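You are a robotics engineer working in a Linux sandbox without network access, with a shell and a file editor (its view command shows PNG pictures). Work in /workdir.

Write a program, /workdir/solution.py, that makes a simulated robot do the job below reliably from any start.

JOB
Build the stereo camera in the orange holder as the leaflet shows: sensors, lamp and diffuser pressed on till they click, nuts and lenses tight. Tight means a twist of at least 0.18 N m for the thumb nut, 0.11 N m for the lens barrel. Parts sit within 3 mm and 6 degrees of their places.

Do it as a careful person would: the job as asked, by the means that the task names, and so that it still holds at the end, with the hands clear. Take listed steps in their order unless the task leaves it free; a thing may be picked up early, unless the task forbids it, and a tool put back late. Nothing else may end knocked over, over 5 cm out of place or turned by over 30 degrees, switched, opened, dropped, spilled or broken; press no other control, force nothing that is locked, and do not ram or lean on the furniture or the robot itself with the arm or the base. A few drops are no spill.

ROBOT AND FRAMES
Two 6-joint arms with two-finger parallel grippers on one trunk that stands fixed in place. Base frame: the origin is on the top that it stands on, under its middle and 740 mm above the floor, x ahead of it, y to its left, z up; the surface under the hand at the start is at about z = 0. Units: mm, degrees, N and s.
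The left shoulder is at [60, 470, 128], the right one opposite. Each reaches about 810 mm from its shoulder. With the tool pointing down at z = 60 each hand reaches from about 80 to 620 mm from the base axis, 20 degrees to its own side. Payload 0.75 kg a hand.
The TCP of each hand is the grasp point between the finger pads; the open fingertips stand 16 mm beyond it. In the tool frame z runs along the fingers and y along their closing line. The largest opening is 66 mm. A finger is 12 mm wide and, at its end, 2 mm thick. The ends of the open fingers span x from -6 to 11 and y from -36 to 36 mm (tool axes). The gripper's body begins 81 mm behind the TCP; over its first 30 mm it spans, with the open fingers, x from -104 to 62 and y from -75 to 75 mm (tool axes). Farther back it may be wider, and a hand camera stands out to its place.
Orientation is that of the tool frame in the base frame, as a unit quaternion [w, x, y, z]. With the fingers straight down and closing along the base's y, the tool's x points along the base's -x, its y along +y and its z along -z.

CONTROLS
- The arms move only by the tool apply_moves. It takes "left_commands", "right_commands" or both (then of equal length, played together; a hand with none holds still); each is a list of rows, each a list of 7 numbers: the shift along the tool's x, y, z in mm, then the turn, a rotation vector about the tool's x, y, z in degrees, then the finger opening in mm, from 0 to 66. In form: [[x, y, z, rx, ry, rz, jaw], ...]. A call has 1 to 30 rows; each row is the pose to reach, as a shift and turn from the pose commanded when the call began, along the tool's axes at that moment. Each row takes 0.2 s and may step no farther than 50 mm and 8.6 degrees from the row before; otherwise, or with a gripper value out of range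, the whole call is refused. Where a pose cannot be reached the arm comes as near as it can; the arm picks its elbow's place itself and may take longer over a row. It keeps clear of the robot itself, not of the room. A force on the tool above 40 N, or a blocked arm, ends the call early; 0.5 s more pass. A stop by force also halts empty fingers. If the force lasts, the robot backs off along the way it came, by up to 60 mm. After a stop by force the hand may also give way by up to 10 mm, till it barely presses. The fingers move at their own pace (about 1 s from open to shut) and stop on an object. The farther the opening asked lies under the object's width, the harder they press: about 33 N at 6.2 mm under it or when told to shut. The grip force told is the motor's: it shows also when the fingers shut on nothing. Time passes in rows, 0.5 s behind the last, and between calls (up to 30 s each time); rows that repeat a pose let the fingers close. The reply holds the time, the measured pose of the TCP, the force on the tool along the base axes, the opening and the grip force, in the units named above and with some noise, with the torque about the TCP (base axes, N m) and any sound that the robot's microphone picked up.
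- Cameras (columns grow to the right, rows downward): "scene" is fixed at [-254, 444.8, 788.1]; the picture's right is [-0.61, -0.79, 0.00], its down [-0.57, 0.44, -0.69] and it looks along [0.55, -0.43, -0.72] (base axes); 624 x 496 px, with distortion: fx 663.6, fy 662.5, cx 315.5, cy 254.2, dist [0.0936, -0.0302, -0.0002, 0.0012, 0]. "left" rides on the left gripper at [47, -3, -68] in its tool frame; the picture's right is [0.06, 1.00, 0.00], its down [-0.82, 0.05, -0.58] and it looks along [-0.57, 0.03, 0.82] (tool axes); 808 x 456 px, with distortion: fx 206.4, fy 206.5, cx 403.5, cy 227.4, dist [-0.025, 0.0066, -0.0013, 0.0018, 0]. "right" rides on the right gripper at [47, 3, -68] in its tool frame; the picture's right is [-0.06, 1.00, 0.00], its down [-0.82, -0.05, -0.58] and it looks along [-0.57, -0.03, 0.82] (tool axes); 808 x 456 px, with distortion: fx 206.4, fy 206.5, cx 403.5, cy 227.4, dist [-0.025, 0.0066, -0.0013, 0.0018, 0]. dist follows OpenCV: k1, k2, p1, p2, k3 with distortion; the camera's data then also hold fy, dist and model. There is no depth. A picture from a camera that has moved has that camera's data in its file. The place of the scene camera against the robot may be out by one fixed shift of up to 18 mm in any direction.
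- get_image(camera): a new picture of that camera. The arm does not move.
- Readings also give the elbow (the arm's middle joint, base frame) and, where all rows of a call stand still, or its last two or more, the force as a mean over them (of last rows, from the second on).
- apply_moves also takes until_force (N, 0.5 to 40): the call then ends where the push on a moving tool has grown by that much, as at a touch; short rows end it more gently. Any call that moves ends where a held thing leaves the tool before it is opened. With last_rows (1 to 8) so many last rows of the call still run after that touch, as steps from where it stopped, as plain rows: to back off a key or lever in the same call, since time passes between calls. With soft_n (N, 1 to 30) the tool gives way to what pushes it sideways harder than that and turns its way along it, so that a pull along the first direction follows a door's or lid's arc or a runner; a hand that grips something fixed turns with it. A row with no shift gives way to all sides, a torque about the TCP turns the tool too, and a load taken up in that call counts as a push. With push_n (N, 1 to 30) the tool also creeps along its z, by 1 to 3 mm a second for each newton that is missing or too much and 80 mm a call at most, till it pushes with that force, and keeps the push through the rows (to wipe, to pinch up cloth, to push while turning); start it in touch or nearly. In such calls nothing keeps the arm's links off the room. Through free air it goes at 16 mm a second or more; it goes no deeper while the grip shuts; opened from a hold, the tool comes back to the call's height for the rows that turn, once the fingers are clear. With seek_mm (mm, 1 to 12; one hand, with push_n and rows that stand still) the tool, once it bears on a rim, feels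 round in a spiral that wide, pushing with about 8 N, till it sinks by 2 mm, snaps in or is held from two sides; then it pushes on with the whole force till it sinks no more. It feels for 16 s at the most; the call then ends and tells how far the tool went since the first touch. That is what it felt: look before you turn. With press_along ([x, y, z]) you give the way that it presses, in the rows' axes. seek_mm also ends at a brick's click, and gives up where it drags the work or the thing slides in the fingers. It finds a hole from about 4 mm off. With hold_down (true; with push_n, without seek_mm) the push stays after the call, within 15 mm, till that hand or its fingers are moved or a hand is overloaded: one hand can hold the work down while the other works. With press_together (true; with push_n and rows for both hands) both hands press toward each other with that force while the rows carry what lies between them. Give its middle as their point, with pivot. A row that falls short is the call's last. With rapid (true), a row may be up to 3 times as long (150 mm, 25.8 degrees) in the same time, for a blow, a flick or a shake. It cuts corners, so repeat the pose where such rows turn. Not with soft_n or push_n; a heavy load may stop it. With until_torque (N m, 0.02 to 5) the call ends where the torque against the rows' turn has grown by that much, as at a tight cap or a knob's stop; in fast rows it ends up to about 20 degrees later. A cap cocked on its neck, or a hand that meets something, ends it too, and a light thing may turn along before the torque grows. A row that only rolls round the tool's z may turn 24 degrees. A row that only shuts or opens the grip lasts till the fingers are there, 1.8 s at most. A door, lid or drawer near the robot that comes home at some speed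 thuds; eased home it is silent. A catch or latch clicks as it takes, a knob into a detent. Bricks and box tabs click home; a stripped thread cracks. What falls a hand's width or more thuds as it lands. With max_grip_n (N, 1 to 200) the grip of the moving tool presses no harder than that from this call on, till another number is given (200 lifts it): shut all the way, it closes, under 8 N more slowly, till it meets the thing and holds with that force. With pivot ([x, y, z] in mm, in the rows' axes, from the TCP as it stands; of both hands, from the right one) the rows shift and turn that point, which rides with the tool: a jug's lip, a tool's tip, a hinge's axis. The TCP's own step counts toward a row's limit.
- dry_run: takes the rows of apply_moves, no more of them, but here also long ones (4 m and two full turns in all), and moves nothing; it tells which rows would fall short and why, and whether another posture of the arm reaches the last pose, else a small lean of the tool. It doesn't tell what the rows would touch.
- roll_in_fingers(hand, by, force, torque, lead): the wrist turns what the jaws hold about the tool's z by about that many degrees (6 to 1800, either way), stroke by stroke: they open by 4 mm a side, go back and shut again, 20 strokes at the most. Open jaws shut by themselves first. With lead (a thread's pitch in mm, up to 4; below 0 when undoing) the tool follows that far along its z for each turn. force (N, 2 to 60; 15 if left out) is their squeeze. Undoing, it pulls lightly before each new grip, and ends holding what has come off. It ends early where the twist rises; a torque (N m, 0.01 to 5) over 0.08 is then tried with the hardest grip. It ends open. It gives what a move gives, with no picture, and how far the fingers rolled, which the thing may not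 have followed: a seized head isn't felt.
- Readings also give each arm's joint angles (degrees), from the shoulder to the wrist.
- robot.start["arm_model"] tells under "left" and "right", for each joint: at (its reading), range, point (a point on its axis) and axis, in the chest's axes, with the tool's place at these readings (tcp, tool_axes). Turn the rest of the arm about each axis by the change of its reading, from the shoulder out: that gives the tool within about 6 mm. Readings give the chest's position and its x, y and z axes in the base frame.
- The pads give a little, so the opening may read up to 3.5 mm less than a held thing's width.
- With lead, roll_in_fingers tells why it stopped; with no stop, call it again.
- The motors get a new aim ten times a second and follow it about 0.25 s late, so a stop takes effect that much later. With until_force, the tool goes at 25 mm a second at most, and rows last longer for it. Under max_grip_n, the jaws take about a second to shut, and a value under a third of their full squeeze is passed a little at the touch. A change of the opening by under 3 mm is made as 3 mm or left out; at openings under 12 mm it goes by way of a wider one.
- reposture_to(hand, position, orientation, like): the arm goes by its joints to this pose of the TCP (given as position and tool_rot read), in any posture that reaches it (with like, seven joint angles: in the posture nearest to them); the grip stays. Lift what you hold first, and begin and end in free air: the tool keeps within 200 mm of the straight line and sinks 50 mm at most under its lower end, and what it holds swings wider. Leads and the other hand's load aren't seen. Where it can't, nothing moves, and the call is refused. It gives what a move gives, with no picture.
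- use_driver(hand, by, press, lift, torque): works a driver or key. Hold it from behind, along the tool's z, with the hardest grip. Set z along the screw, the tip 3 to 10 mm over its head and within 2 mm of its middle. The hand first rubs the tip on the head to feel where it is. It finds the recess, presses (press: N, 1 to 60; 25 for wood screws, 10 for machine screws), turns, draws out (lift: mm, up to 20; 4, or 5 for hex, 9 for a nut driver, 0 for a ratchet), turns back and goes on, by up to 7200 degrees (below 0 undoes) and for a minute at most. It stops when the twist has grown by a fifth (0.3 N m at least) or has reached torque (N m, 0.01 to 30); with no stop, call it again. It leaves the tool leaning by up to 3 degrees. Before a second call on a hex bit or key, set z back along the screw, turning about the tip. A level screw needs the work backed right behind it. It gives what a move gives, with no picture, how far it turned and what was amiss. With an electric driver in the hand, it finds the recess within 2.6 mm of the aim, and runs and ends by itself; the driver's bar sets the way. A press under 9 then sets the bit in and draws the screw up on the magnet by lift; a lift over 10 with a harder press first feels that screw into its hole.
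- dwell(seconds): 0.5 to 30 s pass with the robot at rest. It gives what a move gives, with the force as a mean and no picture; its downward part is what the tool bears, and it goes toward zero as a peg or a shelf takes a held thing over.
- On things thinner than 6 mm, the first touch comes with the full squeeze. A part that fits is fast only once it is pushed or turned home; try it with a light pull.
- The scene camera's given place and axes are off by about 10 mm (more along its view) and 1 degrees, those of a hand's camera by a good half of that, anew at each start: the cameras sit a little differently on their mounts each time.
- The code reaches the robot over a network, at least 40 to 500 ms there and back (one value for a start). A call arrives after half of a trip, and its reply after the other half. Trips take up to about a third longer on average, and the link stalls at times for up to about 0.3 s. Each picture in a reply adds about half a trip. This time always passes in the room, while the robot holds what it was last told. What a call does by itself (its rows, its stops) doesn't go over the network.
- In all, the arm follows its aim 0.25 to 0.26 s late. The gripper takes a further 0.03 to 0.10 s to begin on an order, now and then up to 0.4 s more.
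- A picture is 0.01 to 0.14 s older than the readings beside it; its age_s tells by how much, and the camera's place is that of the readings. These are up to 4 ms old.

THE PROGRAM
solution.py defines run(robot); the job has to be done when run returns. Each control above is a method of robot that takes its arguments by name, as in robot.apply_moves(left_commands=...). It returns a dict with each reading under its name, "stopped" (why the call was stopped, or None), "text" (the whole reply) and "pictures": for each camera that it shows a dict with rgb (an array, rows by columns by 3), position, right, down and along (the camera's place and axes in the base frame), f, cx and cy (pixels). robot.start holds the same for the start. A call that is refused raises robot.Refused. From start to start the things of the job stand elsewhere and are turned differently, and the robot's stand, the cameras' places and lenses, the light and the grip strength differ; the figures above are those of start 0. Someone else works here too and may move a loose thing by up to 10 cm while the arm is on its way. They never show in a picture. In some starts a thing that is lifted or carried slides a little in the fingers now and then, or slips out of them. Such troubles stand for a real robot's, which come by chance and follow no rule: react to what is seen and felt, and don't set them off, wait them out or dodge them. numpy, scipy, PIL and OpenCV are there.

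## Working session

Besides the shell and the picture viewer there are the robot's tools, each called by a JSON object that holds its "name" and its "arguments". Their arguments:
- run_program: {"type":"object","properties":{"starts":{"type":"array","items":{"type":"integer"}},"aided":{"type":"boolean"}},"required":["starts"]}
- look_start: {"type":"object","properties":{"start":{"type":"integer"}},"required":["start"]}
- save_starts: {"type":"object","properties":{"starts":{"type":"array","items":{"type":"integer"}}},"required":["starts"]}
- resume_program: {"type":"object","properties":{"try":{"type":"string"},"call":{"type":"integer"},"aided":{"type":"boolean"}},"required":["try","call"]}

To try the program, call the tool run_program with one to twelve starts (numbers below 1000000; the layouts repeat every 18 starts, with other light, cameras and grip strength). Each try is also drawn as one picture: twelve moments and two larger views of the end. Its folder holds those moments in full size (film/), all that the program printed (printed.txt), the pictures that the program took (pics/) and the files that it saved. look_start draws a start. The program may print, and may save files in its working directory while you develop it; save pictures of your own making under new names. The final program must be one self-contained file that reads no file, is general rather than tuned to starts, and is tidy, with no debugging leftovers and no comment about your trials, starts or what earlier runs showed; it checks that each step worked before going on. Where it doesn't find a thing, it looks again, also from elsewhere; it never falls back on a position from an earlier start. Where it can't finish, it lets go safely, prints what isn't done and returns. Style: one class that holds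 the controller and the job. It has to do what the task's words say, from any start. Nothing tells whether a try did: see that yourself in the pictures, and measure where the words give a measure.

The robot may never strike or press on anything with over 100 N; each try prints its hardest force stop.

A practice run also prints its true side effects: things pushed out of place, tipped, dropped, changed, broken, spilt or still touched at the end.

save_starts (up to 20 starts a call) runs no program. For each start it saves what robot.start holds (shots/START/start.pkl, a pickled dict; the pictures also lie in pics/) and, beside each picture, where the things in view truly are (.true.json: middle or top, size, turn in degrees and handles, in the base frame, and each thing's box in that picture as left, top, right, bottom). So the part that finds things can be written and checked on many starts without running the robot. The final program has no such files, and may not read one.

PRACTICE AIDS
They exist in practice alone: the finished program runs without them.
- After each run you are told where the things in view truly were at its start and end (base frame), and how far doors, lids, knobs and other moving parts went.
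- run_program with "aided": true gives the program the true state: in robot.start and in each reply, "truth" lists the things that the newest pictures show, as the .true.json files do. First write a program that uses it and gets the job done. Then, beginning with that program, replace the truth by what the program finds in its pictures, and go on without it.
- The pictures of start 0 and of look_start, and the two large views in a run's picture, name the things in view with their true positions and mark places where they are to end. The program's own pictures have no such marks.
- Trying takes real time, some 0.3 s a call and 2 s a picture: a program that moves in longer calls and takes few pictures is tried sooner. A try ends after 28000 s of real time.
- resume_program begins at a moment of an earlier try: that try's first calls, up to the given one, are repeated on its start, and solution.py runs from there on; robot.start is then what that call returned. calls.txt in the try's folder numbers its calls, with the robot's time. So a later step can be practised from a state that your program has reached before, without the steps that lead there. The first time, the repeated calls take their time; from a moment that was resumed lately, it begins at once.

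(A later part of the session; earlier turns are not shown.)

```bash
cd /workdir && cat runs/009_start1/log.txt | head -150; cat runs/009_start1/printed.txt | tail -20; cat dev/exp7.py dev/wrap.py
```

```text
0 0s   fit l d [ 1.3  0.5  5.1 -0.9 -1.9  0. ] hold:1.00
0 0s   fit r d [ 7.7  8.4  1.6  1.1  0.1 -0.8] hold:0.99
2 4s travel l [440. 300. 230.] gap [ 0.1 -0.  -1.   0.3  0.3  0.1] -> True 
5 10s travel r [ 440. -300.  230.] gap [ 0.4  0.6 -1.6  0.   0.3  0.1] -> True 
7 14s travel l [250. 230. 250.] gap [-0.1 -0.5 -0.8  0.2  0.3 -0.3] -> True 
8 14s   fit l d [ 4.2 -7.4 -3.9 -0.1  0.3 -0.9] hold:0.99
9 17s travel r [ 250. -230.  250.] gap [ 2.2  0.1 -0.6 -0.3 -0.   0.2] -> True 
11 22s travel l [ 50. 240. 250.] gap [ 0.2 -0.7  0.7 -0.3  0.2 -0.2] -> True 
12 22s   fit l d [ 0.2  0.9  0.2  0.1 -0.1  0.3] hold:0.93
13 26s travel r [  50. -240.  250.] gap [-0.2  1.4 -0.1 -0.1  0.2  0.2] -> True 
14 26s survey  -> True 
14 26s housing 0.95 [ 54. 261. 168.]
14 26s board 0.91 [347. 406. 117.]
14 26s sensor 0.87 [288. 190. 130.]
14 26s sensor 0.87 [518. 521.  29.]
14 26s cover 0.97 [ 486. -191.  112.]
14 26s nut 0.89 [284. 280. 180.]
14 26s nut 0.87 [253.  85.  90.]
14 26s lens 0.9 [164. 128.  90.]
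14 26s lens 0.83 [ 267. -268.  180.]
14 26s lamp 0.82 [ 244. -107.   27.]
14 26s diffuser 0.94 [235. -28.  90.]
14 26s [-0.    0.88 -1.43  0.08 -1.29 -0.99 -0.    0.   -0.92] [-0.98 -0.02 -0.33  0.66 -0.58  0.71  0.53  1.81 -0.13] [350.37 128.08   0.     0.     0.    90.35]
14 26s MARK survey
15 35s travel r [ 230. -400.  190.] gap [ 0.6 -1.   0.2 -0.2  0.2 -0.2] -> True 
16 37s travel l [ 69. 261. 170.] gap [ 0.5  0.3 -0.1 -0.  -0.1 -0. ] -> True 
17 37s   fit l d [-0.2  1.5 -1.1 -0.1  0.1 -0. ] hold:0.91 hous:0.54
18 39s travel l [ 70. 259. 210.] gap [-0.  -0.4 -0.6 -0.2  0.1 -0. ] -> True 
19 39s   fit l d [ 0.   0.6 -0.8 -0.1  0.  -0. ] hold:0.93 hous:0.53
19 39s inspect l housing None -> False 
20 39s   fit l d [-0.   0.1 -0.5 -0.1  0.  -0. ] hold:0.94
20 39s MARK held
21 45s travel l [350. 128.  90.] gap [ 0.5  0.6  0.5 -0.  -0.2  0. ] -> True 
22 45s   fit l d [-1.2  1.3  0.4 -0.  -0.1 -0.3] hold:1.00
Traceback (most recent call last):
  File "solution.py", line 1147, in run
    c.travel(arm,c.above(arm,g,90)); c.look(arm,[p]); c.log(as_six(inv(c.pose(arm.tool))@c.pose(p))); c.mark('hover')
                                                                                         ~~~~~~^^^
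  File "solution.py", line 672, in pose
    return self.locate(node, self.state)[0]
           ~~~~~~~~~~~^^^^^^^^^^^^^^^^^^
  File "solution.py", line 666, in locate
    pose = outer @ node.base @ as_pose(error)
           ~~~~~~^~~~~~~~~~~
ValueError: matmul: Input operand 1 does not have enough dimensions (has 0, gufunc core with signature (n?,k),(k,m?)->(n?,m?) requires 1)
def run(robot):
    c=Dev(robot); c.survey()
    for p in c.parts: c.log(p.kind.name,round(p.score,2),None if p.base is None else as_six(c.pose(p))[[0,1,5]].round())
    c.log(c.state[c.arms[0].slot],c.state[c.arms[1].slot],as_six(c.pose(c.holder))); c.mark('survey')
    arm=c.arms[0]; p=c.parts[0]; c.make_room(arm)
    c.inspect(arm,p) and c.pick(arm,p); c.look(arm,[p]); c.mark('held')
    seat=c.pose(c.holder)@upright(z=8); g=c.choose_grasp(arm,HOUSING,seat,[c.holder])
    c.travel(arm,c.above(arm,g,90)); c.look(arm,[p]); c.log(as_six(inv(c.pose(arm.tool))@c.pose(p))); c.mark('hover')


# ================= development wrapper =================
import pickle, time, os, glob, io, sys
np.set_printoptions(precision=2, suppress=True, linewidth=220)
KINDS = {k.name: k for k in list(globals().values()) if isinstance(k, Kind)}
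class Pk(pickle.Pickler):
    def persistent_id(s, o):
        if isinstance(o, Kind): return ('kind', o.name)
        if isinstance(o, Chain): return ('chain', tuple(o))
        if isinstance(o, Chart): return ('none', 0)
class Up(pickle.Unpickler):
    def persistent_load(s, p): return KINDS[p[1]] if p[0] == 'kind' else Chain(*p[1]) if p[0] == 'chain' else None
class Spy:
    def __init__(s, robot, n=0): s.r = robot; s.n = n; s.start = robot.start; s.Refused = robot.Refused; s.truth = robot.start.get('truth'); s.f = open('log.txt', 'w'); s.t = 0
    def __getattr__(s, name):
        def f(**k):
            r = getattr(s.r, name)(**k); s.n += 1; s.truth = r.get('truth') or s.truth; s.t = r.get('time_s', s.t)
            if name == 'get_image': s.pic = r['pictures'][k['camera']]
            else:
                known = ('position', 'tool_rot', 'wrist_force', 'ft_torque', 'width', 'finger_force', 'joint angles', 'elbow', 'mean force', 'axes', 'time_s', 'stopped', 'text', 'pictures', 'truth', 'z of')
                ex = {a: b for a, b in r.items() if not a.endswith(known)}
                if ex or r.get('stopped'): s.log('   *', name, {a: b for a, b in k.items() if 'commands' not in a}, r.get('stopped'), ex)
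            return r
        return f
    def log(s, *a): print(f'{s.n} {s.t:.0f}s', *a, file=s.f, flush=True)
class Dev(CameraBuilder):
    def __init__(s, robot, mark=None):
        if mark:
            s.__dict__.update(Up(open('/workdir/runs/' + mark, 'rb')).load()); s.robot = Spy(robot, s.calls); s.note(robot.start)
        else: CameraBuilder.__init__(s, Spy(robot))
        s.log = s.robot.log; s.records = []
    def mark(s, name):
        s.calls = s.robot.n
        Pk(open(f'{s.robot.n}.pkl', 'wb')).dump({k: v for k, v in s.__dict__.items() if k not in ('robot', 'log', 'records')}); s.log('MARK', name)
    def fit(s, arm, view, nodes, state):
        F = CameraBuilder.fit(s, arm, view, nodes, state); cam = s.locate(arm.camera, F.state)[0]
        s.log('  fit', arm.hand[0], 'd', pose_gap(s.locate(arm.tool, F.state)[0], s.pose(arm.tool)).round(1), *[f'{n.kind.name[:4]}:{q:.2f}' for n, q in zip(nodes, F.support) if q > 0 or n.carrier is arm.tool])
        e = s.measure(arm, view, nodes, F.state, 2)
        rec = dict(n=s.robot.n, hand=arm.hand, rgb=np.clip(view.rgb, 0, 255).astype(np.uint8), view=(view.focal, view.centre, view.distortion, np.packbits(view.covered)), joints=arm.joints, tool=s.locate(arm.tool, F.state)[0], cam=cam, sway=F.state[arm.tool.slot],
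                   items=[(n.kind.name, inv(cam) @ s.locate(n, F.state)[0], q) for n, q in zip(nodes, F.support)], truth=s.robot.truth,
                   dots=None if e is None else (project(view, e.points), e.sharp & (np.abs(e.distance) < 1)))
        pickle.dump(rec, open(f'fit{s.robot.n:04d}.pkl', 'wb'))
        return F
    def state_of(s, arm):
        r = s.reply; h = arm.hand
        return f"F{np.array(r[h+'_wrist_force']).round()} w{arm.width} g{r[h+'_finger_force']}"
def traced(name):
    def f(s, *a, **k):
        r = getattr(CameraBuilder, name)(s, *a, **k); arm = a[0] if a and hasattr(a[0], 'hand') else None; ex = []
        for x in a[1:] if arm else a:
            if isinstance(x, np.ndarray) and x.shape == (4, 4) and arm: ex += [x[:3, 3].round(), 'gap', pose_gap(x, s.pose(arm.tool)).round(1)]
            elif hasattr(x, 'kind'): ex += [x.kind.name, None if x.base is None else as_six(inv(s.pose(x.carrier)) @ s.pose(x) if x.carrier is None or s.is_built(x) else inv(s.pose(x)) @ s.pose(x.carrier) @ np.diag([-1, 1, -1, 1])).round(1)]
            elif isinstance(x, Kind): ex += [x.name]
            elif isinstance(x, (int, float)): ex += [round(x, 1)]
        s.log(name, arm.hand[0] if arm else '', *ex, '->', r if isinstance(r, (bool, np.bool_, type(None), float, str)) else '.', s.state_of(arm) if arm and name not in ('travel', 'inspect') else ''); return r
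    setattr(Dev, name, f)
for name in 'travel glide nudge inspect pick set_jaw survey settle install fetch relay put_down lower press screw verify search step'.split():
    if hasattr(CameraBuilder, name): traced(name)
```

```bash
cd /workdir && cat src/a_geometry.py src/b_shapes.py
```

```text
"""Builds the stereo camera in the orange holder, in the order of the leaflet.

Units are mm, degrees, N and s. Poses are 4 x 4 matrices; a part's frame lies in the middle of its
underside, with x along its length.
"""
import itertools
from collections import namedtuple
from types import SimpleNamespace

import cv2
import numpy as np
from numpy.linalg import inv, norm
from scipy.linalg import block_diag
from scipy.spatial import ConvexHull
from scipy.spatial.transform import Rotation

RAD = np.pi / 180
HANDS = ("left", "right")


# ---------------------------------------------------------------------------------------- geometry

def turn(vector):
    """Rotation matrix of a rotation vector."""
    return cv2.Rodrigues(np.array(vector, float) * RAD)[0]


def turn_vector(rotation):
    return Rotation.from_matrix(rotation).as_rotvec(degrees=True)


def frame(rotation=np.eye(3), place=(0, 0, 0)):
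    pose = np.eye(4)
    pose[:3, :3], pose[:3, 3] = rotation, place
    return pose


def as_pose(six):
    """Pose of a shift followed by a rotation vector."""
    return frame(turn(six[3:]), six[:3])


def as_six(pose):
    return np.r_[pose[:3, 3], turn_vector(pose[:3, :3])]


def upright(x=0.0, y=0.0, z=0.0, yaw=0.0):
    return as_pose([x, y, z, 0, 0, yaw])


def pointing_down(x=0.0, y=0.0, z=0.0, yaw=0.0):
    """Tool pose with the fingers down and the camera looking along the yaw."""
    return upright(x, y, z, yaw) @ np.diag([-1.0, 1, -1, 1])


def raised(pose, height):
    return upright(z=height) @ pose


def mapped(pose, points):
    return points @ pose[:3, :3].T + pose[:3, 3]


def pose_gap(goal, pose):
    """Shift and turn from the pose to the goal, along the outer frame's axes."""
    return np.r_[goal[:3, 3] - pose[:3, 3], turn_vector(goal[:3, :3] @ pose[:3, :3].T)]


def between(first, second, share):
    gap = pose_gap(second, first) * share
    return frame(turn(gap[3:]) @ first[:3, :3], first[:3, 3] + gap[:3])


def yaw_of(pose):
    return np.arctan2(-pose[0, 1], pose[1, 1]) / RAD


def bearing(vector):
    return np.arctan2(vector[1], vector[0]) / RAD


def tilt_of(pose):
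    return np.arccos(np.clip(pose[2, 2], -1, 1)) / RAD


def wrapped(angle, period=360.0):
    return (angle + period / 2) % period - period / 2


def nearest_rotation(matrix):
    left, _, right = np.linalg.svd(matrix)
    return left @ right


# -------------------------------------------------------------------------------------- kinematics

LEAST_BEND = 21

Chain = namedtuple("Chain", "used axes points zero limits tool")


def make_chain(model, chest):
    """The six moving joints of an arm model, in the base frame."""
    used = [j for j, (low, high) in enumerate(model["range"]) if high > low]
    axes = np.array(model["axis"], float)[used]
    tool = frame(nearest_rotation(np.array(model["tool_axes"]).T), np.array(model["tcp"]) + chest)
    return Chain(used, axes / norm(axes, axis=1)[:, None], np.array(model["point"])[used] + chest,
                 np.array(model["at"])[used], np.array(model["range"])[used], tool)


def forward(chain, joints):
    """Tool pose, and how it shifts and turns with each joint."""
    pose, axes, points = np.eye(4), [], []
    for axis, point, angle in zip(chain.axes, chain.points, joints - chain.zero):
        axes.append(pose[:3, :3] @ axis)
        points.append(mapped(pose, point))
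        rotation = turn(axis * angle)
        pose = pose @ frame(rotation, point - rotation @ point)
    pose = pose @ chain.tool
    return pose, np.hstack([np.cross(axes, pose[:3, 3] - points) * RAD, axes]).T


def inverse(chain, goal, joints):
    """Joint angles near the given ones that reach the goal, or None."""
    joints = np.array(joints, float)
    for _ in range(25):
        pose, jacobian = forward(chain, joints)
        gap = pose_gap(goal, pose)
        if np.abs(gap).max() < 2e-3:
            return joints
        step = np.linalg.solve(jacobian.T @ jacobian + 1e-4 * np.eye(6), jacobian.T @ gap)
        joints += step * min(1, 25 / np.abs(step).max())
        joints[2] = max(joints[2], 15)
    return None


def reach(chain, goal):
    """Joint angles within the limits that reach the goal with the wrist above the tool, or None."""
    foot, joints = chain.points[0], chain.zero.copy()
    swing = wrapped(bearing(goal[:3, 3] - foot) - bearing(chain.tool[:3, 3] - foot))
    joints[0] += swing * chain.axes[0, 2]
    joints[5] = wrapped(joints[5] + (yaw_of(goal) - yaw_of(chain.tool) - swing) * chain.axes[5, 2])
    joints = inverse(chain, goal, joints)
    if joints is None or joints[2] < LEAST_BEND or np.any(np.abs(joints - chain.limits.mean(1)) > np.ptp(chain.limits, axis=1) / 2 - 6):
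        return None
    return joints


def radius_of(chain, pose):
    return norm((pose[:3, 3] - chain.points[0])[:2])


def droop(chain, joints):
    """How far the arm's weight turns each joint beyond its command."""
    return np.array([0, 0.0043 * (radius_of(chain, forward(chain, joints)[0]) - 115), 0.35, 0, 0, 0])


def stickiness(chain, joints):
    """How far each joint trails its command for friction."""
    return np.array([0.15, 0.3 + 0.0021 * radius_of(chain, forward(chain, joints)[0]), 0.5, 0.3, 0.35, 0.3])


def read_joints(chain, reply, hand):
    """Joint angles that agree best with both the read angles and the read pose of the tool."""
    joints = np.array(reply[hand + "_joint angles"], float)[chain.used]
    w, x, y, z = reply[hand + "_tool_rot"]
    pose, jacobian = forward(chain, joints)
    gap = pose_gap(frame(Rotation.from_quat([x, y, z, w]).as_matrix(), reply[hand + "_position"]), pose)
    weighted = jacobian.T * [0.3, 0.3, 0.3, 1, 1, 1]
    return joints + np.linalg.solve(weighted @ jacobian + np.eye(6), weighted @ gap)


def joint_path(chain, corners):
    """Joint angles for each row of a way through the corners, slow near each of them."""
    path = []
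    for start, end in zip(corners, corners[1:]):
        shift = norm(pose_gap(forward(chain, end)[0], forward(chain, start)[0])[:3])
        roll = abs(end[5] - start[5]) + abs(end[0] - start[0])
        if max(shift, roll) > 1:
            count = int(max(shift / 30, roll / 6.5)) + 2
            shares = np.arange(1, count + 1) / count
            path += [start + (end - start) * (share - np.sin(2 * np.pi * share) / 20) for share in shares]
    return path or [corners[-1]]


def in_rows(start, aims):
    """The commanded poses, with more between them where a step would be too long for one row."""
    rows = []
    for last, aim in zip([start, *aims], aims):
        gap = pose_gap(aim, last)
        count = int(max(norm(gap[:3]) / 48, norm(gap[3:]) / 8.3)) + 1
        rows += [between(last, aim, k / count) for k in range(1, count + 1)]
    return rows


def clearance(obstacles, points):
    """A lower bound on the distance from the points to convex obstacles, each given by its face planes."""
    return min((points @ planes[:, :3].T + planes[:, 3]).max(1).min() for planes in obstacles)


# ------------------------------------------------------------------------------------------ shapes

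# Mixes of red, green and blue that are high on a surface and low on what lies around it.
ORANGE, BLUE, GREEN = (0.7, -0.2, -0.5), (0, -0.7, 0.7), (-0.25, 0.75, -0.5)
YELLOW, RED, SILVER = (0.1, 0.6, -0.7), (0.5, -0.9, 0.2), (0.8, -0.4, -0.4)
DARK, WHITE, ANY = (-0.3, -0.4, -0.3), (0.6, 0, 0.4), (0, 0, 0)

Solid = namedtuple("Solid", "middle reach planes starts ends sides colour")
Kind = namedtuple("Kind", "name size period hues solids")


def unlike(colour):
    return tuple(-share for share in colour)


def solid(corners, colour):
    """Convex hull of the corners. Without a colour it only hides what lies behind it."""
    hull = ConvexHull(corners)
    edges = [(*np.delete(hull.simplices[face], k), face, other)
             for face in range(len(hull.simplices)) for k, other in enumerate(hull.neighbors[face])
             if face < other and hull.equations[face, :3] @ hull.equations[other, :3] < 0.9999]
    edges, middle = np.array(edges), corners.mean(0)
    return Solid(middle, norm(corners - middle, axis=1).max(), np.unique(hull.equations.round(4), axis=0),
                 corners[edges[:, 0]], corners[edges[:, 1]], hull.equations[edges[:, 2:]], colour)


def block(length, width, low, high, colour=None, x=0.0, y=0.0, rounding=0.0):
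    signs = np.array(list(itertools.product((-1, 1), repeat=3)), float)
    half = np.array([length, width, high - low]) / 2 - rounding
    ways = np.vstack([np.eye(3), (1 - np.eye(3)) / np.sqrt(2)])
    corners = np.vstack([signs * (half + rounding * way) for way in ways])
    return solid(np.unique(corners, axis=0) + [x, y, (low + high) / 2], colour)


def turned(profile, colour=None, x=0.0, y=0.0):
    """Round solid with the given radii at the given heights."""
    count = 28 if max(profile)[0] > 6 else 14
    angles = np.arange(count) * 2 * np.pi / count
    ring = np.c_[np.cos(angles), np.sin(angles), np.zeros(count)] / np.cos(np.pi / count)
    return solid(np.vstack([ring * radius + [x, y, z] for radius, z in profile]), colour)


def rod(radius, low, high, colour=None, x=0.0, y=0.0):
    return turned([(radius, low), (radius, high)], colour, x, y)


def disc(radius, z, colour, x=0.0, y=0.0):
    return rod(radius, z, z + 0.01, colour, x, y)


ENDS = (-1, 1)
STUD_X, OPTIC_X = 82.0, 36.0

HOLDER = Kind("holder", (250, 90, 8), 180, ("orange",), [
    block(250, 89.8, 0, 6.5, ORANGE, rounding=0.6),
    *[block(6, 44, 8, 14, x=99 * a) for a in ENDS],
    *[block(30, 6, 8, 14, x=75 * a, y=31 * b) for a in ENDS for b in ENDS],
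    *[rod(4.1, 8, 8.6, unlike(ORANGE), 115.2 * a, 35.1 * b) for a in ENDS for b in ENDS]])
HOUSING = Kind("housing", (190, 54, 12), 180, ("pale", "grey"), [
    block(189.6, 53.9, 9.5, 12.7, SILVER, rounding=1), block(188, 52, 0, 10),
    *[turned([(2.1, 14), (2.1, 46.3 - 1), (2.1 - 0.7, 46.3)], ANY, STUD_X * a) for a in ENDS]])
BOARD = Kind("board", (180, 44, 2), 180, ("green",), [
    block(180.2, 43.8, 0, 0.7, GREEN), block(23.9, 23.8, 0.7, 13.8, DARK),
    *[disc(2.9, 0.7, unlike(GREEN), 82.1 * a) for a in ENDS],
    *[block(9.8, 9.8, 0.7, 4.8, WHITE, 36.2 * a) for a in ENDS]])
SENSOR = Kind("sensor", (22, 22, 13), 90, ("red",), [
    block(21.1, 21.1, 0, 12.7, RED), block(10.9, 10.9, 12.7, 12.7 + 0.01, unlike(RED))])
COVER = Kind("cover", (190, 54, 23), 180, ("blue",), [
    block(189.9, 54.1, 0, 22.7, BLUE), rod(3.8, 22.7, 28.1, unlike(BLUE)),
    *[rod(8, 22.7, 27.6, unlike(BLUE), 36.1 * a) for a in ENDS],
    *[disc(4.8, 27.6, DARK, 36.1 * a) for a in ENDS],
    *[disc(2.7, 22.7, (0, -0.3, -0.7), 81.9 * a) for a in ENDS]])
NUT = Kind("nut", (25, 25, 12), None, ("yellow",), [rod(12.2, 0, 11.8, YELLOW), disc(2.6, 11.8, unlike(YELLOW))])
LENS = Kind("lens", (27, 27, 28), None, ("dark",), [
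    rod(13.6, 11.1, 28, DARK), rod(12, 0, 11.1, DARK), disc(9.3, 28, (-0.5, -0.5, 0))])
LAMP = Kind("lamp", (18, 18, 20), None, ("yellow",), [rod(8.7, 0, 16, YELLOW), rod(5.1, 16, 21, (0, 0, 0.8))])
DIFFUSER = Kind("diffuser", (18, 18, 16), None, ("white", "pale"), [
    turned([(9, 0), (9, 9.3), (8.5, 12), (7, 14.5), (3.4, 16)], WHITE)])
LEAFLET = Kind("leaflet", (420, 193, 265), 360, ("pale",), [
    solid(np.array([[x, y, z] for x in (-212, 212) for y, z in ((-2, 0), (195, 0), (195, 268))], float), None)])

# Sharp edges of a finger, with y counted from its pad: start, end, outward way, least opening to see it.
FINGER_EDGES = [((8.97, 2.38, 13.5), (16.37, 19.15, -24.0), (0, 1, 0), 0),
                ((6.5, -0.14, 15.92), (0.51, -0.14, 15.98), (0, -1, 0), 30),
                ((-2.48, 0.14, 13.28), (-24.35, 6.28, -46.56), (0, -1, 0), 15)]
FINGER_HULL = np.array([[8.5, -0.2, 16], [8.5, 1.3, 16], [-1.5, -0.2, 16], [16.5, 19.5, -24], [17, 1, -30],
                        [22, 30, -36], [22, 34, -55], [-26, 6.8, -52], [-30, 8, -66], [-30, 40, -66],
                        [10, 40, -66]])
TIP = 16.0

# The robot's mast and the feet of its arms.
FIXTURES = [rod(62, 0, 900), *[rod(108, 0, 60, x=60, y=470 * a) for a in ENDS]]


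def hand_points(opening):
    """Points spread over the outside of the fingers and the gripper's body, in the tool's frame."""
    fingers = [[x, side * (opening / 2 + y), z] for side in ENDS for x, y, z in
               ((-2, 2, TIP), (9, 2, TIP), (-6, 7, 4), (11, 7, 4), (-11, 13, -9), (14, 13, -9), (-20, 24, -34), (19, 24, -34))]
    ring = [[x, 75 * side] for x in np.linspace(-104, 62, 8) for side in ENDS]
    ring += [[x, y] for x in (-104, 62) for y in np.linspace(-50, 50, 5)]
    return np.array(fingers + [[70, 20 * side, -55] for side in ENDS] + [[*xy, z] for xy in ring for z in (-81, -125)])


def outline(piece, pose):
    """Points on a solid's outline and the outward normals there, for its pose in the camera's frame."""
    eye = inv(pose)[:, 3]
    front = piece.sides @ eye > 0
    rim = front[:, 0] != front[:, 1]
    starts, spans = piece.starts[rim], (piece.ends - piece.starts)[rim]
    normals = np.cross(spans, starts - eye[:3])
    normals *= np.sign(((starts - piece.middle) * normals).sum(1))[:, None]
    counts = np.clip(norm(spans, axis=1) // 2.5, 1, 40).astype(int)
    edge = np.repeat(np.arange(len(counts)), counts)
    share = (np.arange(len(edge)) - (np.cumsum(counts) - counts)[edge] + 0.5) / counts[edge]
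    return mapped(pose, starts[edge] + spans[edge] * share[:, None]), normals[edge] @ pose[:3, :3].T


def hidden_by(piece, pose, points):
    """Which of the points, given in the camera's frame, lie in or behind the solid."""
    middle = mapped(pose, piece.middle)
    near = norm(np.cross(points, middle), axis=1) < piece.reach * norm(points, axis=1)
    normals = piece.planes[:, :3] @ pose[:3, :3].T
    room = normals @ pose[:3, 3] - piece.planes[:, 3] - 0.15
    rate = points[near] @ normals.T + 1e-12
    enter = np.where(rate < 0, room / rate, 0).max(1)
    leave = np.where(rate > 0, room / rate, 1).min(1)
    near[near] = np.maximum(enter, 0) < np.minimum(leave, 1)
    return near


def finger_outline(width, mount):
    """Points on the fingers' edges and the outward normals there, in the camera's frame."""
    points, normals = [], []
    for (start, end, outward, least), side in itertools.product(FINGER_EDGES, ENDS):
        if width >= least:
            line = (np.linspace(start, end, 14) + [0, width / 2, 0]) * [1, side, 1]
            normal = np.cross(line[-1] - line[0], line[0] - mount[:3, 3])
            points.append(line)
            normals.append(np.tile(normal * np.sign(normal[1] * outward[1] * side), (len(line), 1)))
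    return mapped(inv(mount), np.vstack(points)), np.vstack(normals) @ mount[:3, :3]
```

```bash
cd /workdir && cat src/c_vision.py src/d_estimate.py
```

```text
# ---------------------------------------------------------------------------------------- pictures

TABLE_COLOUR = np.array([130, 170, 168], np.float32)
MAP_LEVEL, MAP_HALF = 6.0, 400

View = namedtuple("View", "rgb focal centre distortion covered")
Chart = namedtuple("Chart", "corner eye seen classes")
Sighting = namedtuple("Sighting", "score seen pose")


def camera_pose(picture):
    axes = np.column_stack([picture["right"], picture["down"], picture["along"]])
    return frame(nearest_rotation(axes), picture["position"])


def colour_gains(picture):
    """Gains that undo a camera's brightness and colour cast, judged by the table."""
    hue, saturation, value = cv2.split(cv2.cvtColor(picture["rgb"].astype(np.float32) / 255, cv2.COLOR_RGB2HSV))
    table = (hue > 145) & (hue < 202) & (saturation > 0.13) & (saturation < 0.45) & (value > 0.25)
    if table.sum() < 2000:
        return np.ones(3, np.float32)
    return TABLE_COLOUR / np.median(picture["rgb"][table], axis=0).astype(np.float32)


def make_view(picture, gains, mount, width):
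    rgb = cv2.GaussianBlur(picture["rgb"].astype(np.float32) * gains, (0, 0), 0.6)
    focal = np.array([picture["f"], picture.get("fy", picture["f"])])
    centre = np.array([picture["cx"], picture["cy"]])
    covered = np.zeros(rgb.shape[:2], np.uint8)
    for side in ENDS:
        finger = mapped(inv(mount), (FINGER_HULL + [0, width / 2, 0]) * [1, side, 1])
        pixels = finger[:, :2] / np.maximum(finger[:, 2:], 3) * focal + centre
        cv2.fillConvexPoly(covered, cv2.convexHull(pixels.round().astype(np.int32)), 1)
    covered[[0, -1]] = covered[:, [0, -1]] = 1
    return View(rgb, focal, centre, np.array(picture.get("dist", np.zeros(5)), float),
                cv2.dilate(covered, np.ones((7, 7), np.uint8)))


def project(view, points):
    x, y = np.moveaxis(np.clip(points[..., :2] / np.maximum(points[..., 2:], 1e-3), -3, 3), -1, 0)
    k1, k2, p1, p2, k3 = view.distortion
    square = x * x + y * y
    swell = 1 + square * (k1 + square * (k2 + square * k3))
    return np.stack([x * swell + 2 * p1 * x * y + p2 * (square + 2 * x * x),
                     y * swell + 2 * p2 * x * y + p1 * (square + 2 * y * y)], -1) * view.focal + view.centre


def sample(image, pixels, method=cv2.INTER_CUBIC):
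    return cv2.remap(image, pixels.astype(np.float32), None, method, borderMode=cv2.BORDER_REPLICATE)


def in_sight(view, pixels):
    columns, rows = np.moveaxis(np.clip(pixels.round(), 0, np.array(view.covered.shape[::-1]) - 1).astype(int), -1, 0)
    return view.covered[rows, columns] == 0


def edge_slopes(view, points, normals):
    """Pixels that an outline goes outward for each millimetre that a point moves in the camera's frame."""
    return normals / norm(normals[:, :2], axis=1, keepdims=True) * view.focal[0] / points[:, 2:]


def find_edges(view, points, normals, colours, reach):
    """Searches across an outline for the edge that shows it; gives its distance in pixels and its contrast."""
    across = normals[:, :2] / norm(normals[:, :2], axis=1, keepdims=True)
    span = np.ceil(np.max(reach)) + 1.5
    steps = np.arange(-span, span + 0.1, 0.5)
    lines = sample(view.rgb, project(view, points)[:, None] + across[:, None] * steps[:, None])
    falls = lines[:, :-2] - lines[:, 2:]
    falls = np.where(colours.any(1)[:, None], (falls * colours[:, None]).sum(2), norm(falls, axis=2) / 1.7)
    before, at, after, steps = falls[:, :-2], falls[:, 1:-1], falls[:, 2:], steps[2:-2]
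    off = np.abs(steps) / np.reshape(reach, (-1, 1))
    merit = np.where((at >= before) & (at > after) & (off <= 1.1), at, 0) * np.exp(-0.7 * off ** 2)
    best = np.arange(len(points)), merit.argmax(1)
    bend = np.minimum(before[best] - 2 * at[best] + after[best], -1e-6)
    distance = steps[best[1]] + np.clip(0.25 * (before[best] - after[best]) / bend, -0.5, 0.5)
    return distance, np.where(merit[best] > 0, at[best], 0)


def edge_rates(points, slopes):
    """Pixels that an outline moves for each shift and turn about the frame's origin."""
    return np.hstack([slopes, np.cross(points, slopes) * RAD])


def trust(misfit, scale):
    return 1 / (1 + 0.5 * (misfit / scale) ** 2) ** 2 / scale ** 2


def fit_mount(shots, given):
    """The camera's true pose on the hand, from the fingers' edges in views with the given openings."""
    def contrast(shift):
        total = 0
        for darkness, view, points, across in coarse:
            pixels = project(view, points[None] - shift[:, None])
            total += (sample(darkness, pixels - 3 * across) - sample(darkness, pixels + 3 * across)).mean(1)
        return total

    coarse = []
    for view, width in shots:
        points, normals = finger_outline(width, given)
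        darkness = cv2.GaussianBlur(np.clip((110 - view.rgb.max(2)) / 40, 0, 1), (0, 0), 1.5)
        coarse.append((darkness, view, points, normals[:, :2] / norm(normals[:, :2], axis=1, keepdims=True)))
    shifts = np.mgrid[-12:12.1:1.5, -12:12.1:1.5, -27:27.1:3].reshape(3, -1).T
    error = np.r_[shifts[contrast(shifts).argmax()], 0, 0, 0]
    firmness = np.diag(1 / np.array([8, 8, 15, 0.6, 0.6, 0.6]) ** 2)
    for reach in (10, 8, 6, 4, 3, 2, 2):
        matrix, pull = firmness.copy(), -firmness @ error
        for view, width in shots:
            points, normals = finger_outline(width, given @ as_pose(error))
            distance, strength = find_edges(view, points, normals, np.tile(DARK, (len(points), 1)), reach)
            rates = -edge_rates(points, edge_slopes(view, points, normals))
            weight = trust(distance, max(0.4, reach / 3)) * (strength > 10)
            matrix += rates.T @ (rates * weight[:, None])
            pull += rates.T @ (weight * distance)
        error += np.linalg.solve(matrix, pull)
    return given @ as_pose(error)


def colour_classes(rgb):
    hue, saturation, value = cv2.split(cv2.cvtColor(np.maximum(rgb, 0) / 255, cv2.COLOR_RGB2HSV))

    def band(low, high, least):
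        return ((hue - low) % 360 < high - low) & (saturation > least) & (value > 0.16)

    table = band(152, 198, 0.13) & (saturation < 0.5) & (value > 0.22)
    grey = ~table & (saturation < 0.17)
    return dict(table=table, red=band(-20, 13, 0.35), orange=band(13, 34, 0.35), yellow=band(34, 75, 0.22),
                green=band(75, 150, 0.16), blue=band(203, 240, 0.35) & (value > 0.25),
                dark=~table & (value < 0.4) | (grey | band(200, 260, 0.1)) & (value < 0.62),
                grey=grey & (value > 0.15), pale=grey & (value > 0.42), white=grey & (value > 0.62))


def chart_of(view, camera):
    """The view's colours laid out on the table, with one cell for each millimetre."""
    eye = camera[:3, 3]
    half = int(min(MAP_HALF, 1.5 * eye[2]))
    offsets = np.mgrid[-half:half + 1, -half:half + 1].T.astype(np.float32)
    points = np.dstack([offsets, np.full(offsets.shape[:2], MAP_LEVEL - eye[2])]) @ camera[:3, :3]
    pixels = project(view, points)
    seen = in_sight(view, pixels) & (points[..., 2] > 20) & (norm(offsets, axis=2) < half)
    classes = colour_classes(sample(view.rgb, pixels, cv2.INTER_LINEAR))
    return Chart(eye[:2] - half, eye, seen, {hue: cells & seen for hue, cells in classes.items()})


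def on_chart(chart, points):
    rays = points - chart.eye
    return chart.eye[:2] + rays[:, :2] * (MAP_LEVEL - chart.eye[2]) / rays[:, 2:] - chart.corner


def shadow(chart, kind, pose):
    """Outline of a thing's main body on a chart."""
    body = kind.solids[:2 if kind.name in ("housing", "lens") else 1]
    corners = np.vstack([ends for piece in body for ends in (piece.starts, piece.ends)])
    return cv2.convexHull(on_chart(chart, mapped(pose, corners)).astype(np.float32))[:, 0]


def centroid(polygon):
    moments = cv2.moments(polygon)
    return np.array([moments["m10"], moments["m01"]]) / moments["m00"]


def match(chart, kind, pose, patch):
    """How well a thing at the pose, with the table around it, explains a patch of its colour."""
    corners = shadow(chart, kind, pose).round().astype(np.int32)
    both = np.vstack([corners, patch])
    low, high = np.maximum(both.min(0) - 10, 0), both.max(0) + 11
    window = np.s_[low[1]:high[1], low[0]:high[0]]
    seen = chart.seen[window]
    expected, shown = (cv2.fillPoly(np.zeros(seen.shape, np.uint8), [polygon - low], 1) for polygon in (corners, patch))
    around = (cv2.dilate(expected, np.ones((17, 17))) > cv2.dilate(expected, np.ones((7, 7)))) & seen
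    overlap = (expected & shown & seen).sum() / max(((expected | shown) & seen).sum(), 1)
    clear = chart.classes["table"][window][around].sum() / max(around.sum(), 1)
    share = min((expected & seen).sum() / cv2.contourArea(corners), 1)
    score = overlap * min(0.25 + clear, 1) * min(share / (0.9 if kind.size[0] < 50 else 0.6), 1)
    if kind.hues == ("yellow",):
        top = on_chart(chart, mapped(pose, np.array([[0, 0, kind.size[2]]])))[0]
        white = cv2.getRectSubPix(chart.classes["white"].astype(np.float32), (5, 5), tuple(top)).mean() > 0.3
        score *= 1 if white == (kind is LAMP) else 0.7
    return Sighting(score, share, pose)


def is_bare(chart, kind, pose):
    """Whether the chart shows nothing but table where a thing should stand."""
    corners = shadow(chart, kind, pose).round().astype(np.int32)
    expected = cv2.fillPoly(np.zeros(chart.seen.shape, np.uint8), [corners], 1) > 0
    return (expected & chart.classes["table"]).sum() > 0.8 * cv2.contourArea(corners)


def patches(chart, kind):
    """Convex outlines of the patches that have a thing's colour and roughly its size."""
    for hue in kind.hues:
        cells = cv2.morphologyEx(chart.classes[hue].astype(np.uint8), cv2.MORPH_CLOSE, np.ones((3, 3)))
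        cells = cv2.morphologyEx(cells, cv2.MORPH_OPEN, np.ones((11, 11) if kind is HOUSING else (3, 3)))
        for contour in cv2.findContours(cells, cv2.RETR_LIST, cv2.CHAIN_APPROX_SIMPLE)[0]:
            patch = cv2.convexHull(contour)[:, 0]
            if 0.3 < cv2.contourArea(patch) / np.prod(kind.size[:2]) < 3:
                yield patch


def sightings(chart, kind):
    """Places where the chart shows a thing of this kind standing on the table, the best first."""
    length, width, _ = kind.size
    found = []
    for patch in patches(chart, kind):
        middle, sides, angle = cv2.minAreaRect(patch)
        middle = centroid(patch) if length == width else np.array(middle)
        pose = upright(*(middle + chart.corner), 0, angle + 90 * (sides[1] > sides[0]))
        for _ in range(2):
            pose[:2, 3] += middle - centroid(shadow(chart, kind, pose))
        slack = max(length - max(sides), 0) / 2
        tries = [match(chart, kind, pose @ upright(shift), patch) for shift in (0, slack, -slack)]
        found.append(max(tries, key=lambda sighting: sighting.score))
    return sorted((sighting for sighting in found if sighting.score > 0.5), key=lambda sighting: -sighting.score)


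def find_leaflet(charts):
    """Pose of the leaflet's lower edge, with y toward its back: a pale strip that ends on the table."""
    step, corner = 4.0, np.array([200.0, -600.0])
    grid = np.mgrid[:170, :300].T * step + corner
    pale, table = (sum(cv2.remap(chart.classes[hue].astype(np.float32), (grid - chart.corner).astype(np.float32),
                                 None, cv2.INTER_NEAREST) for chart in charts) for hue in ("pale", "table"))
    paleness = ((pale - table) / (pale + table + 0.2)).astype(np.float32)
    best = (0.0, None)
    for yaw in range(-135, -44, 2):
        x, y = np.moveaxis((np.mgrid[-64:65, -64:65].T * step) @ turn([0, 0, yaw])[:2, :2], -1, 0)
        beyond, line = np.abs(x) - LEAFLET.size[0] / 2, (y > 1) & (y < 13)
        zones = [(line & (beyond < 0), 1), (line & (beyond < 0) & (beyond > -25), 1),
                 ((y < -1) & (y > -16) & (beyond < 0), -1), (line & (beyond > 4) & (beyond < 35), -1)]
        merit = np.prod([0.5 + 0.5 * sign * cv2.filter2D(paleness, -1, (zone / zone.sum()).astype(np.float32),
                                                         borderType=cv2.BORDER_CONSTANT) for zone, sign in zones], 0)
        spot = np.unravel_index(merit.argmax(), merit.shape)
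        if merit[spot] > best[0]:
            best = merit[spot], upright(*grid[spot], 0, yaw)
    return Sighting(best[0], 1.0, best[1])


# ----------------------------------------------------------------------------------------- the job

# Standard deviations: of an arm's joint zeros and foot, of what these leave unexplained at the tool,
# of the camera's mount, and of a part that stands or is held. The left arm's foot fixes the frame.
ARM_DOUBT = dict(left=[0.01, 2, 2, 2, 2, 2, 0.01, 0.01, 4], right=[2.5, 2, 2, 2, 2, 2, 12, 12, 4])
SWAY_DOUBT = np.array([0.25, 0.25, 0.25, 0.12, 0.12, 0.08])
MOUNT_DOUBT = [0.2, 0.2, 0.3, 0.15, 0.15, 0.1]
STANDING_DOUBT = [40, 40, 0.01, 0.01, 0.01, 25]
HELD_DOUBT = [2.0, 0.7, 1.0, 1.5, 1.5, 2.0]

SHAKE = np.array([0.6, 3, -1.5, 1, -1.2, 1.2])
CLEAR_HEIGHT = 115.0
LEAST_SUPPORT = 0.55

# Places (x, y toward the arm's own side, z, yaw toward that side) from which a hand looks over the table.
OVERVIEW = [(440, 300, 230, 0), (250, 230, 250, 0), (50, 240, 250, 0)]
SECOND_LOOKS = [(470, 440, 210, 20), (270, 450, 210, 0), (300, 90, 210, -30), (170, 120, 210, -70), (20, 290, 210, -80),
                (400, 220, 220, -60), (330, 330, 210, 80)]
PARKING = (230, 400, 190, 0)

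# How a part is held: the fingertips' height over its underside, its width there, and the tool's yaws to it.
Grip = namedtuple("Grip", "tips width yaws")
ALL_ROUND = range(0, 360, 15)
GRIPS = dict(housing=Grip(3, 54, (0, 180)), board=Grip(4.5, 24, (90, 270)), sensor=Grip(3.5, 21.5, (0, 90, 180, 270)),
             cover=Grip(6, 54, (0, 180)), nut=Grip(3, 24.5, ALL_ROUND), lens=Grip(13, 27, ALL_ROUND),
             lamp=Grip(4, 17.5, ALL_ROUND), diffuser=Grip(3, 18, ALL_ROUND))

Fit = namedtuple("Fit", "state doubt support")


class CameraBuilder:
    """Controls both arms and does the job.

    Arms, cameras and parts are nodes of one tree: each has a carrier (None for the table), a base
    pose on it, and a slot in one vector of small corrections that the hand cameras' pictures refine.
    """

    def __init__(self, robot):
        self.robot = robot
        self.state, self.doubt = np.zeros(0), np.zeros((0, 0))
        self.arms = [self.make_arm(hand) for hand in HANDS]
        self.holder = self.make_node(HOLDER)
        self.parts = [self.make_node(kind) for kind in
                      (HOUSING, BOARD, SENSOR, SENSOR, COVER, NUT, NUT, LENS, LENS, LAMP, DIFFUSER)]
        self.leaflet = self.make_node(LEAFLET)
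        self.decoys = []
        self.note(robot.start)

    # ------------------------------------------------------------------------- where things are

    def make_node(self, kind=None, carrier=None, base=None, doubt=STANDING_DOUBT):
        slot = np.arange(len(doubt)) + len(self.state)
        self.state = np.r_[self.state, np.zeros(len(doubt))]
        self.doubt = block_diag(self.doubt, np.diag(np.square(doubt)))
        return SimpleNamespace(kind=kind, carrier=carrier, base=base, slot=slot, chain=None, score=0.0)

    def make_arm(self, hand):
        start = self.robot.start
        arm = self.make_node(doubt=ARM_DOUBT[hand])
        arm.hand, arm.gains = hand, colour_gains(start["pictures"][hand])
        arm.chain = make_chain(start["arm_model"][hand], np.array(start["chest position"]))
        arm.joints = read_joints(arm.chain, start, hand)
        arm.aim = arm.looked_from = forward(arm.chain, arm.joints)[0]
        arm.bias, arm.adrift, arm.oriented = np.zeros(6), True, False
        arm.jaw = arm.width = min(start[hand + "_width"], 66.0)
        given = inv(arm.aim) @ camera_pose(start["pictures"][hand])
        mount = fit_mount([(make_view(start["pictures"][hand], arm.gains, given, arm.width), arm.width)], given)
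        arm.tool = self.make_node(None, arm, np.eye(4), SWAY_DOUBT)
        arm.camera = self.make_node(None, arm.tool, mount, MOUNT_DOUBT)
        return arm

    def attach(self, node, carrier, base, doubt):
        """Forgets where a node was and takes it to be at the base pose on its carrier."""
        node.carrier, node.base = carrier, base
        self.state[node.slot] = 0
        self.doubt[node.slot] = self.doubt[:, node.slot] = 0
        self.doubt[node.slot, node.slot] = np.square(doubt)

    def locate(self, node, state):
        """A node's pose in the base frame, and how it shifts and turns with each correction."""
        if node is None:
            return np.eye(4), np.zeros((6, len(state)))
        error = state[node.slot]
        outer, rates = self.locate(node.carrier, state)
        if node.chain:
            pose, rates[:, node.slot[:6]] = forward(node.chain, node.joints + error[:6])
            rates[:3, node.slot[6:]] = np.eye(3)
            return upright(*error[6:]) @ pose, rates
        pose = outer @ node.base @ as_pose(error)
        rates[:3] += np.cross(rates[3:].T, pose[:3, 3] - outer[:3, 3]).T * RAD
        rates[:3, node.slot[:3]] = rates[3:, node.slot[3:]] = (outer @ node.base)[:3, :3]
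        return pose, rates

    def pose(self, node):
        return self.locate(node, self.state)[0]

    def picture(self, arm):
        """A new view from the arm's camera."""
        picture = self.robot.get_image(camera=arm.hand)["pictures"][arm.hand]
        return self.view_of(arm, picture)

    def view_of(self, arm, picture):
        """The view in a picture just taken. The sway known from the last one fades with the way since."""
        here = forward(arm.chain, arm.joints)[0]
        kept = 0.9 * np.exp(-norm(pose_gap(here, arm.looked_from) / [200, 200, 200, 60, 60, 60]))
        slot, arm.looked_from = arm.tool.slot, here
        self.state[slot] *= kept
        self.doubt[slot] *= kept
        self.doubt[:, slot] *= kept
        self.doubt[slot, slot] += (1 - kept ** 2) * SWAY_DOUBT ** 2
        return make_view(picture, arm.gains, arm.camera.base, arm.width)

    def measure(self, arm, view, nodes, state, reach):
        """Finds the edges of the nodes' solids in a view, near where the state puts them."""
        camera, camera_rates = self.locate(arm.camera, state)
        located = [self.locate(node, state) for node in nodes]
        pieces = [(k, piece, inv(camera) @ located[k][0]) for k, node in enumerate(nodes) for piece in node.kind.solids]
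        drawn = [(k, piece, *outline(piece, pose)) for k, piece, pose in pieces if piece.colour]
        points, normals = (np.vstack([entry[column] for entry in drawn]) for column in (2, 3))
        group = np.repeat(np.arange(len(drawn)), [len(entry[2]) for entry in drawn])
        shown = (points[:, 2] > 15) & (np.abs(points[:, 0]) < 2.1 * points[:, 2]) & in_sight(view, project(view, points))
        for _, piece, pose in pieces:
            shown[shown] = ~hidden_by(piece, pose, points[shown])
        points, normals, group = points[shown], normals[shown], group[shown]
        if len(points) == 0:
            return None
        owner = np.array([entry[0] for entry in drawn])[group]
        spots, slopes = mapped(camera, points), edge_slopes(view, points, normals) @ camera[:3, :3].T
        rates = -edge_rates(spots - camera[:3, 3], slopes) @ camera_rates
        for k, (pose, own_rates) in enumerate(located):
            rates[owner == k] += edge_rates(spots[owner == k] - pose[:3, 3], slopes[owner == k]) @ own_rates
        reach = np.clip(1.5 + 4 * np.sqrt((rates @ self.doubt * rates).sum(1)), 2, reach)
        colours = np.array([entry[1].colour for entry in drawn], np.float32)[group]
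        distance, strength = find_edges(view, points, normals, colours, reach)
        return SimpleNamespace(points=points, owner=owner, group=group, rates=rates, reach=reach,
                               distance=distance, sharp=strength > 5)

    def fit(self, arm, view, nodes, state):
        """Refines all corrections from a view, starting at the given state; nothing is kept yet.

        Each solid counts as a few measurements only, and may look a little larger or smaller than it is.
        The support of a node is the share of its visible outline that lies on an edge.
        """
        count, firmness = len(state), inv(self.doubt)
        for reach in (12, 8, 5, 3, 2, 2):
            edges = self.measure(arm, view, nodes, state, reach)
            if edges is None:
                return Fit(self.state, self.doubt, np.zeros(len(nodes)))
            _, group, sizes = np.unique(edges.group, return_inverse=True, return_counts=True)
            rates = np.hstack([edges.rates, np.eye(len(sizes))[group]])
            prior = block_diag(firmness, np.eye(len(sizes)) / 0.3 ** 2)
            pull = np.r_[firmness @ (self.state - state), np.zeros(len(sizes))]
            share, step = edges.sharp * np.minimum(0.6, 10 / sizes)[group], np.zeros(len(prior))
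            for _ in range(4):
                weight = share * trust(edges.distance - rates @ step, np.maximum(0.4, (edges.reach - 1) / 2.5))
                matrix = prior + rates.T @ (rates * weight[:, None])
                step = np.linalg.solve(matrix, pull + rates.T @ (weight * edges.distance))
            state = state + step[:count]
        on_edge = edges.sharp & (np.abs(edges.distance - edges.rates @ step[:count]) < 1)
        support = np.bincount(edges.owner, on_edge, len(nodes)) / np.maximum(np.bincount(edges.owner, None, len(nodes)), 12)
        doubt = inv(matrix)[:count, :count]
        return Fit(state, (doubt + doubt.T) / 2, support)
```

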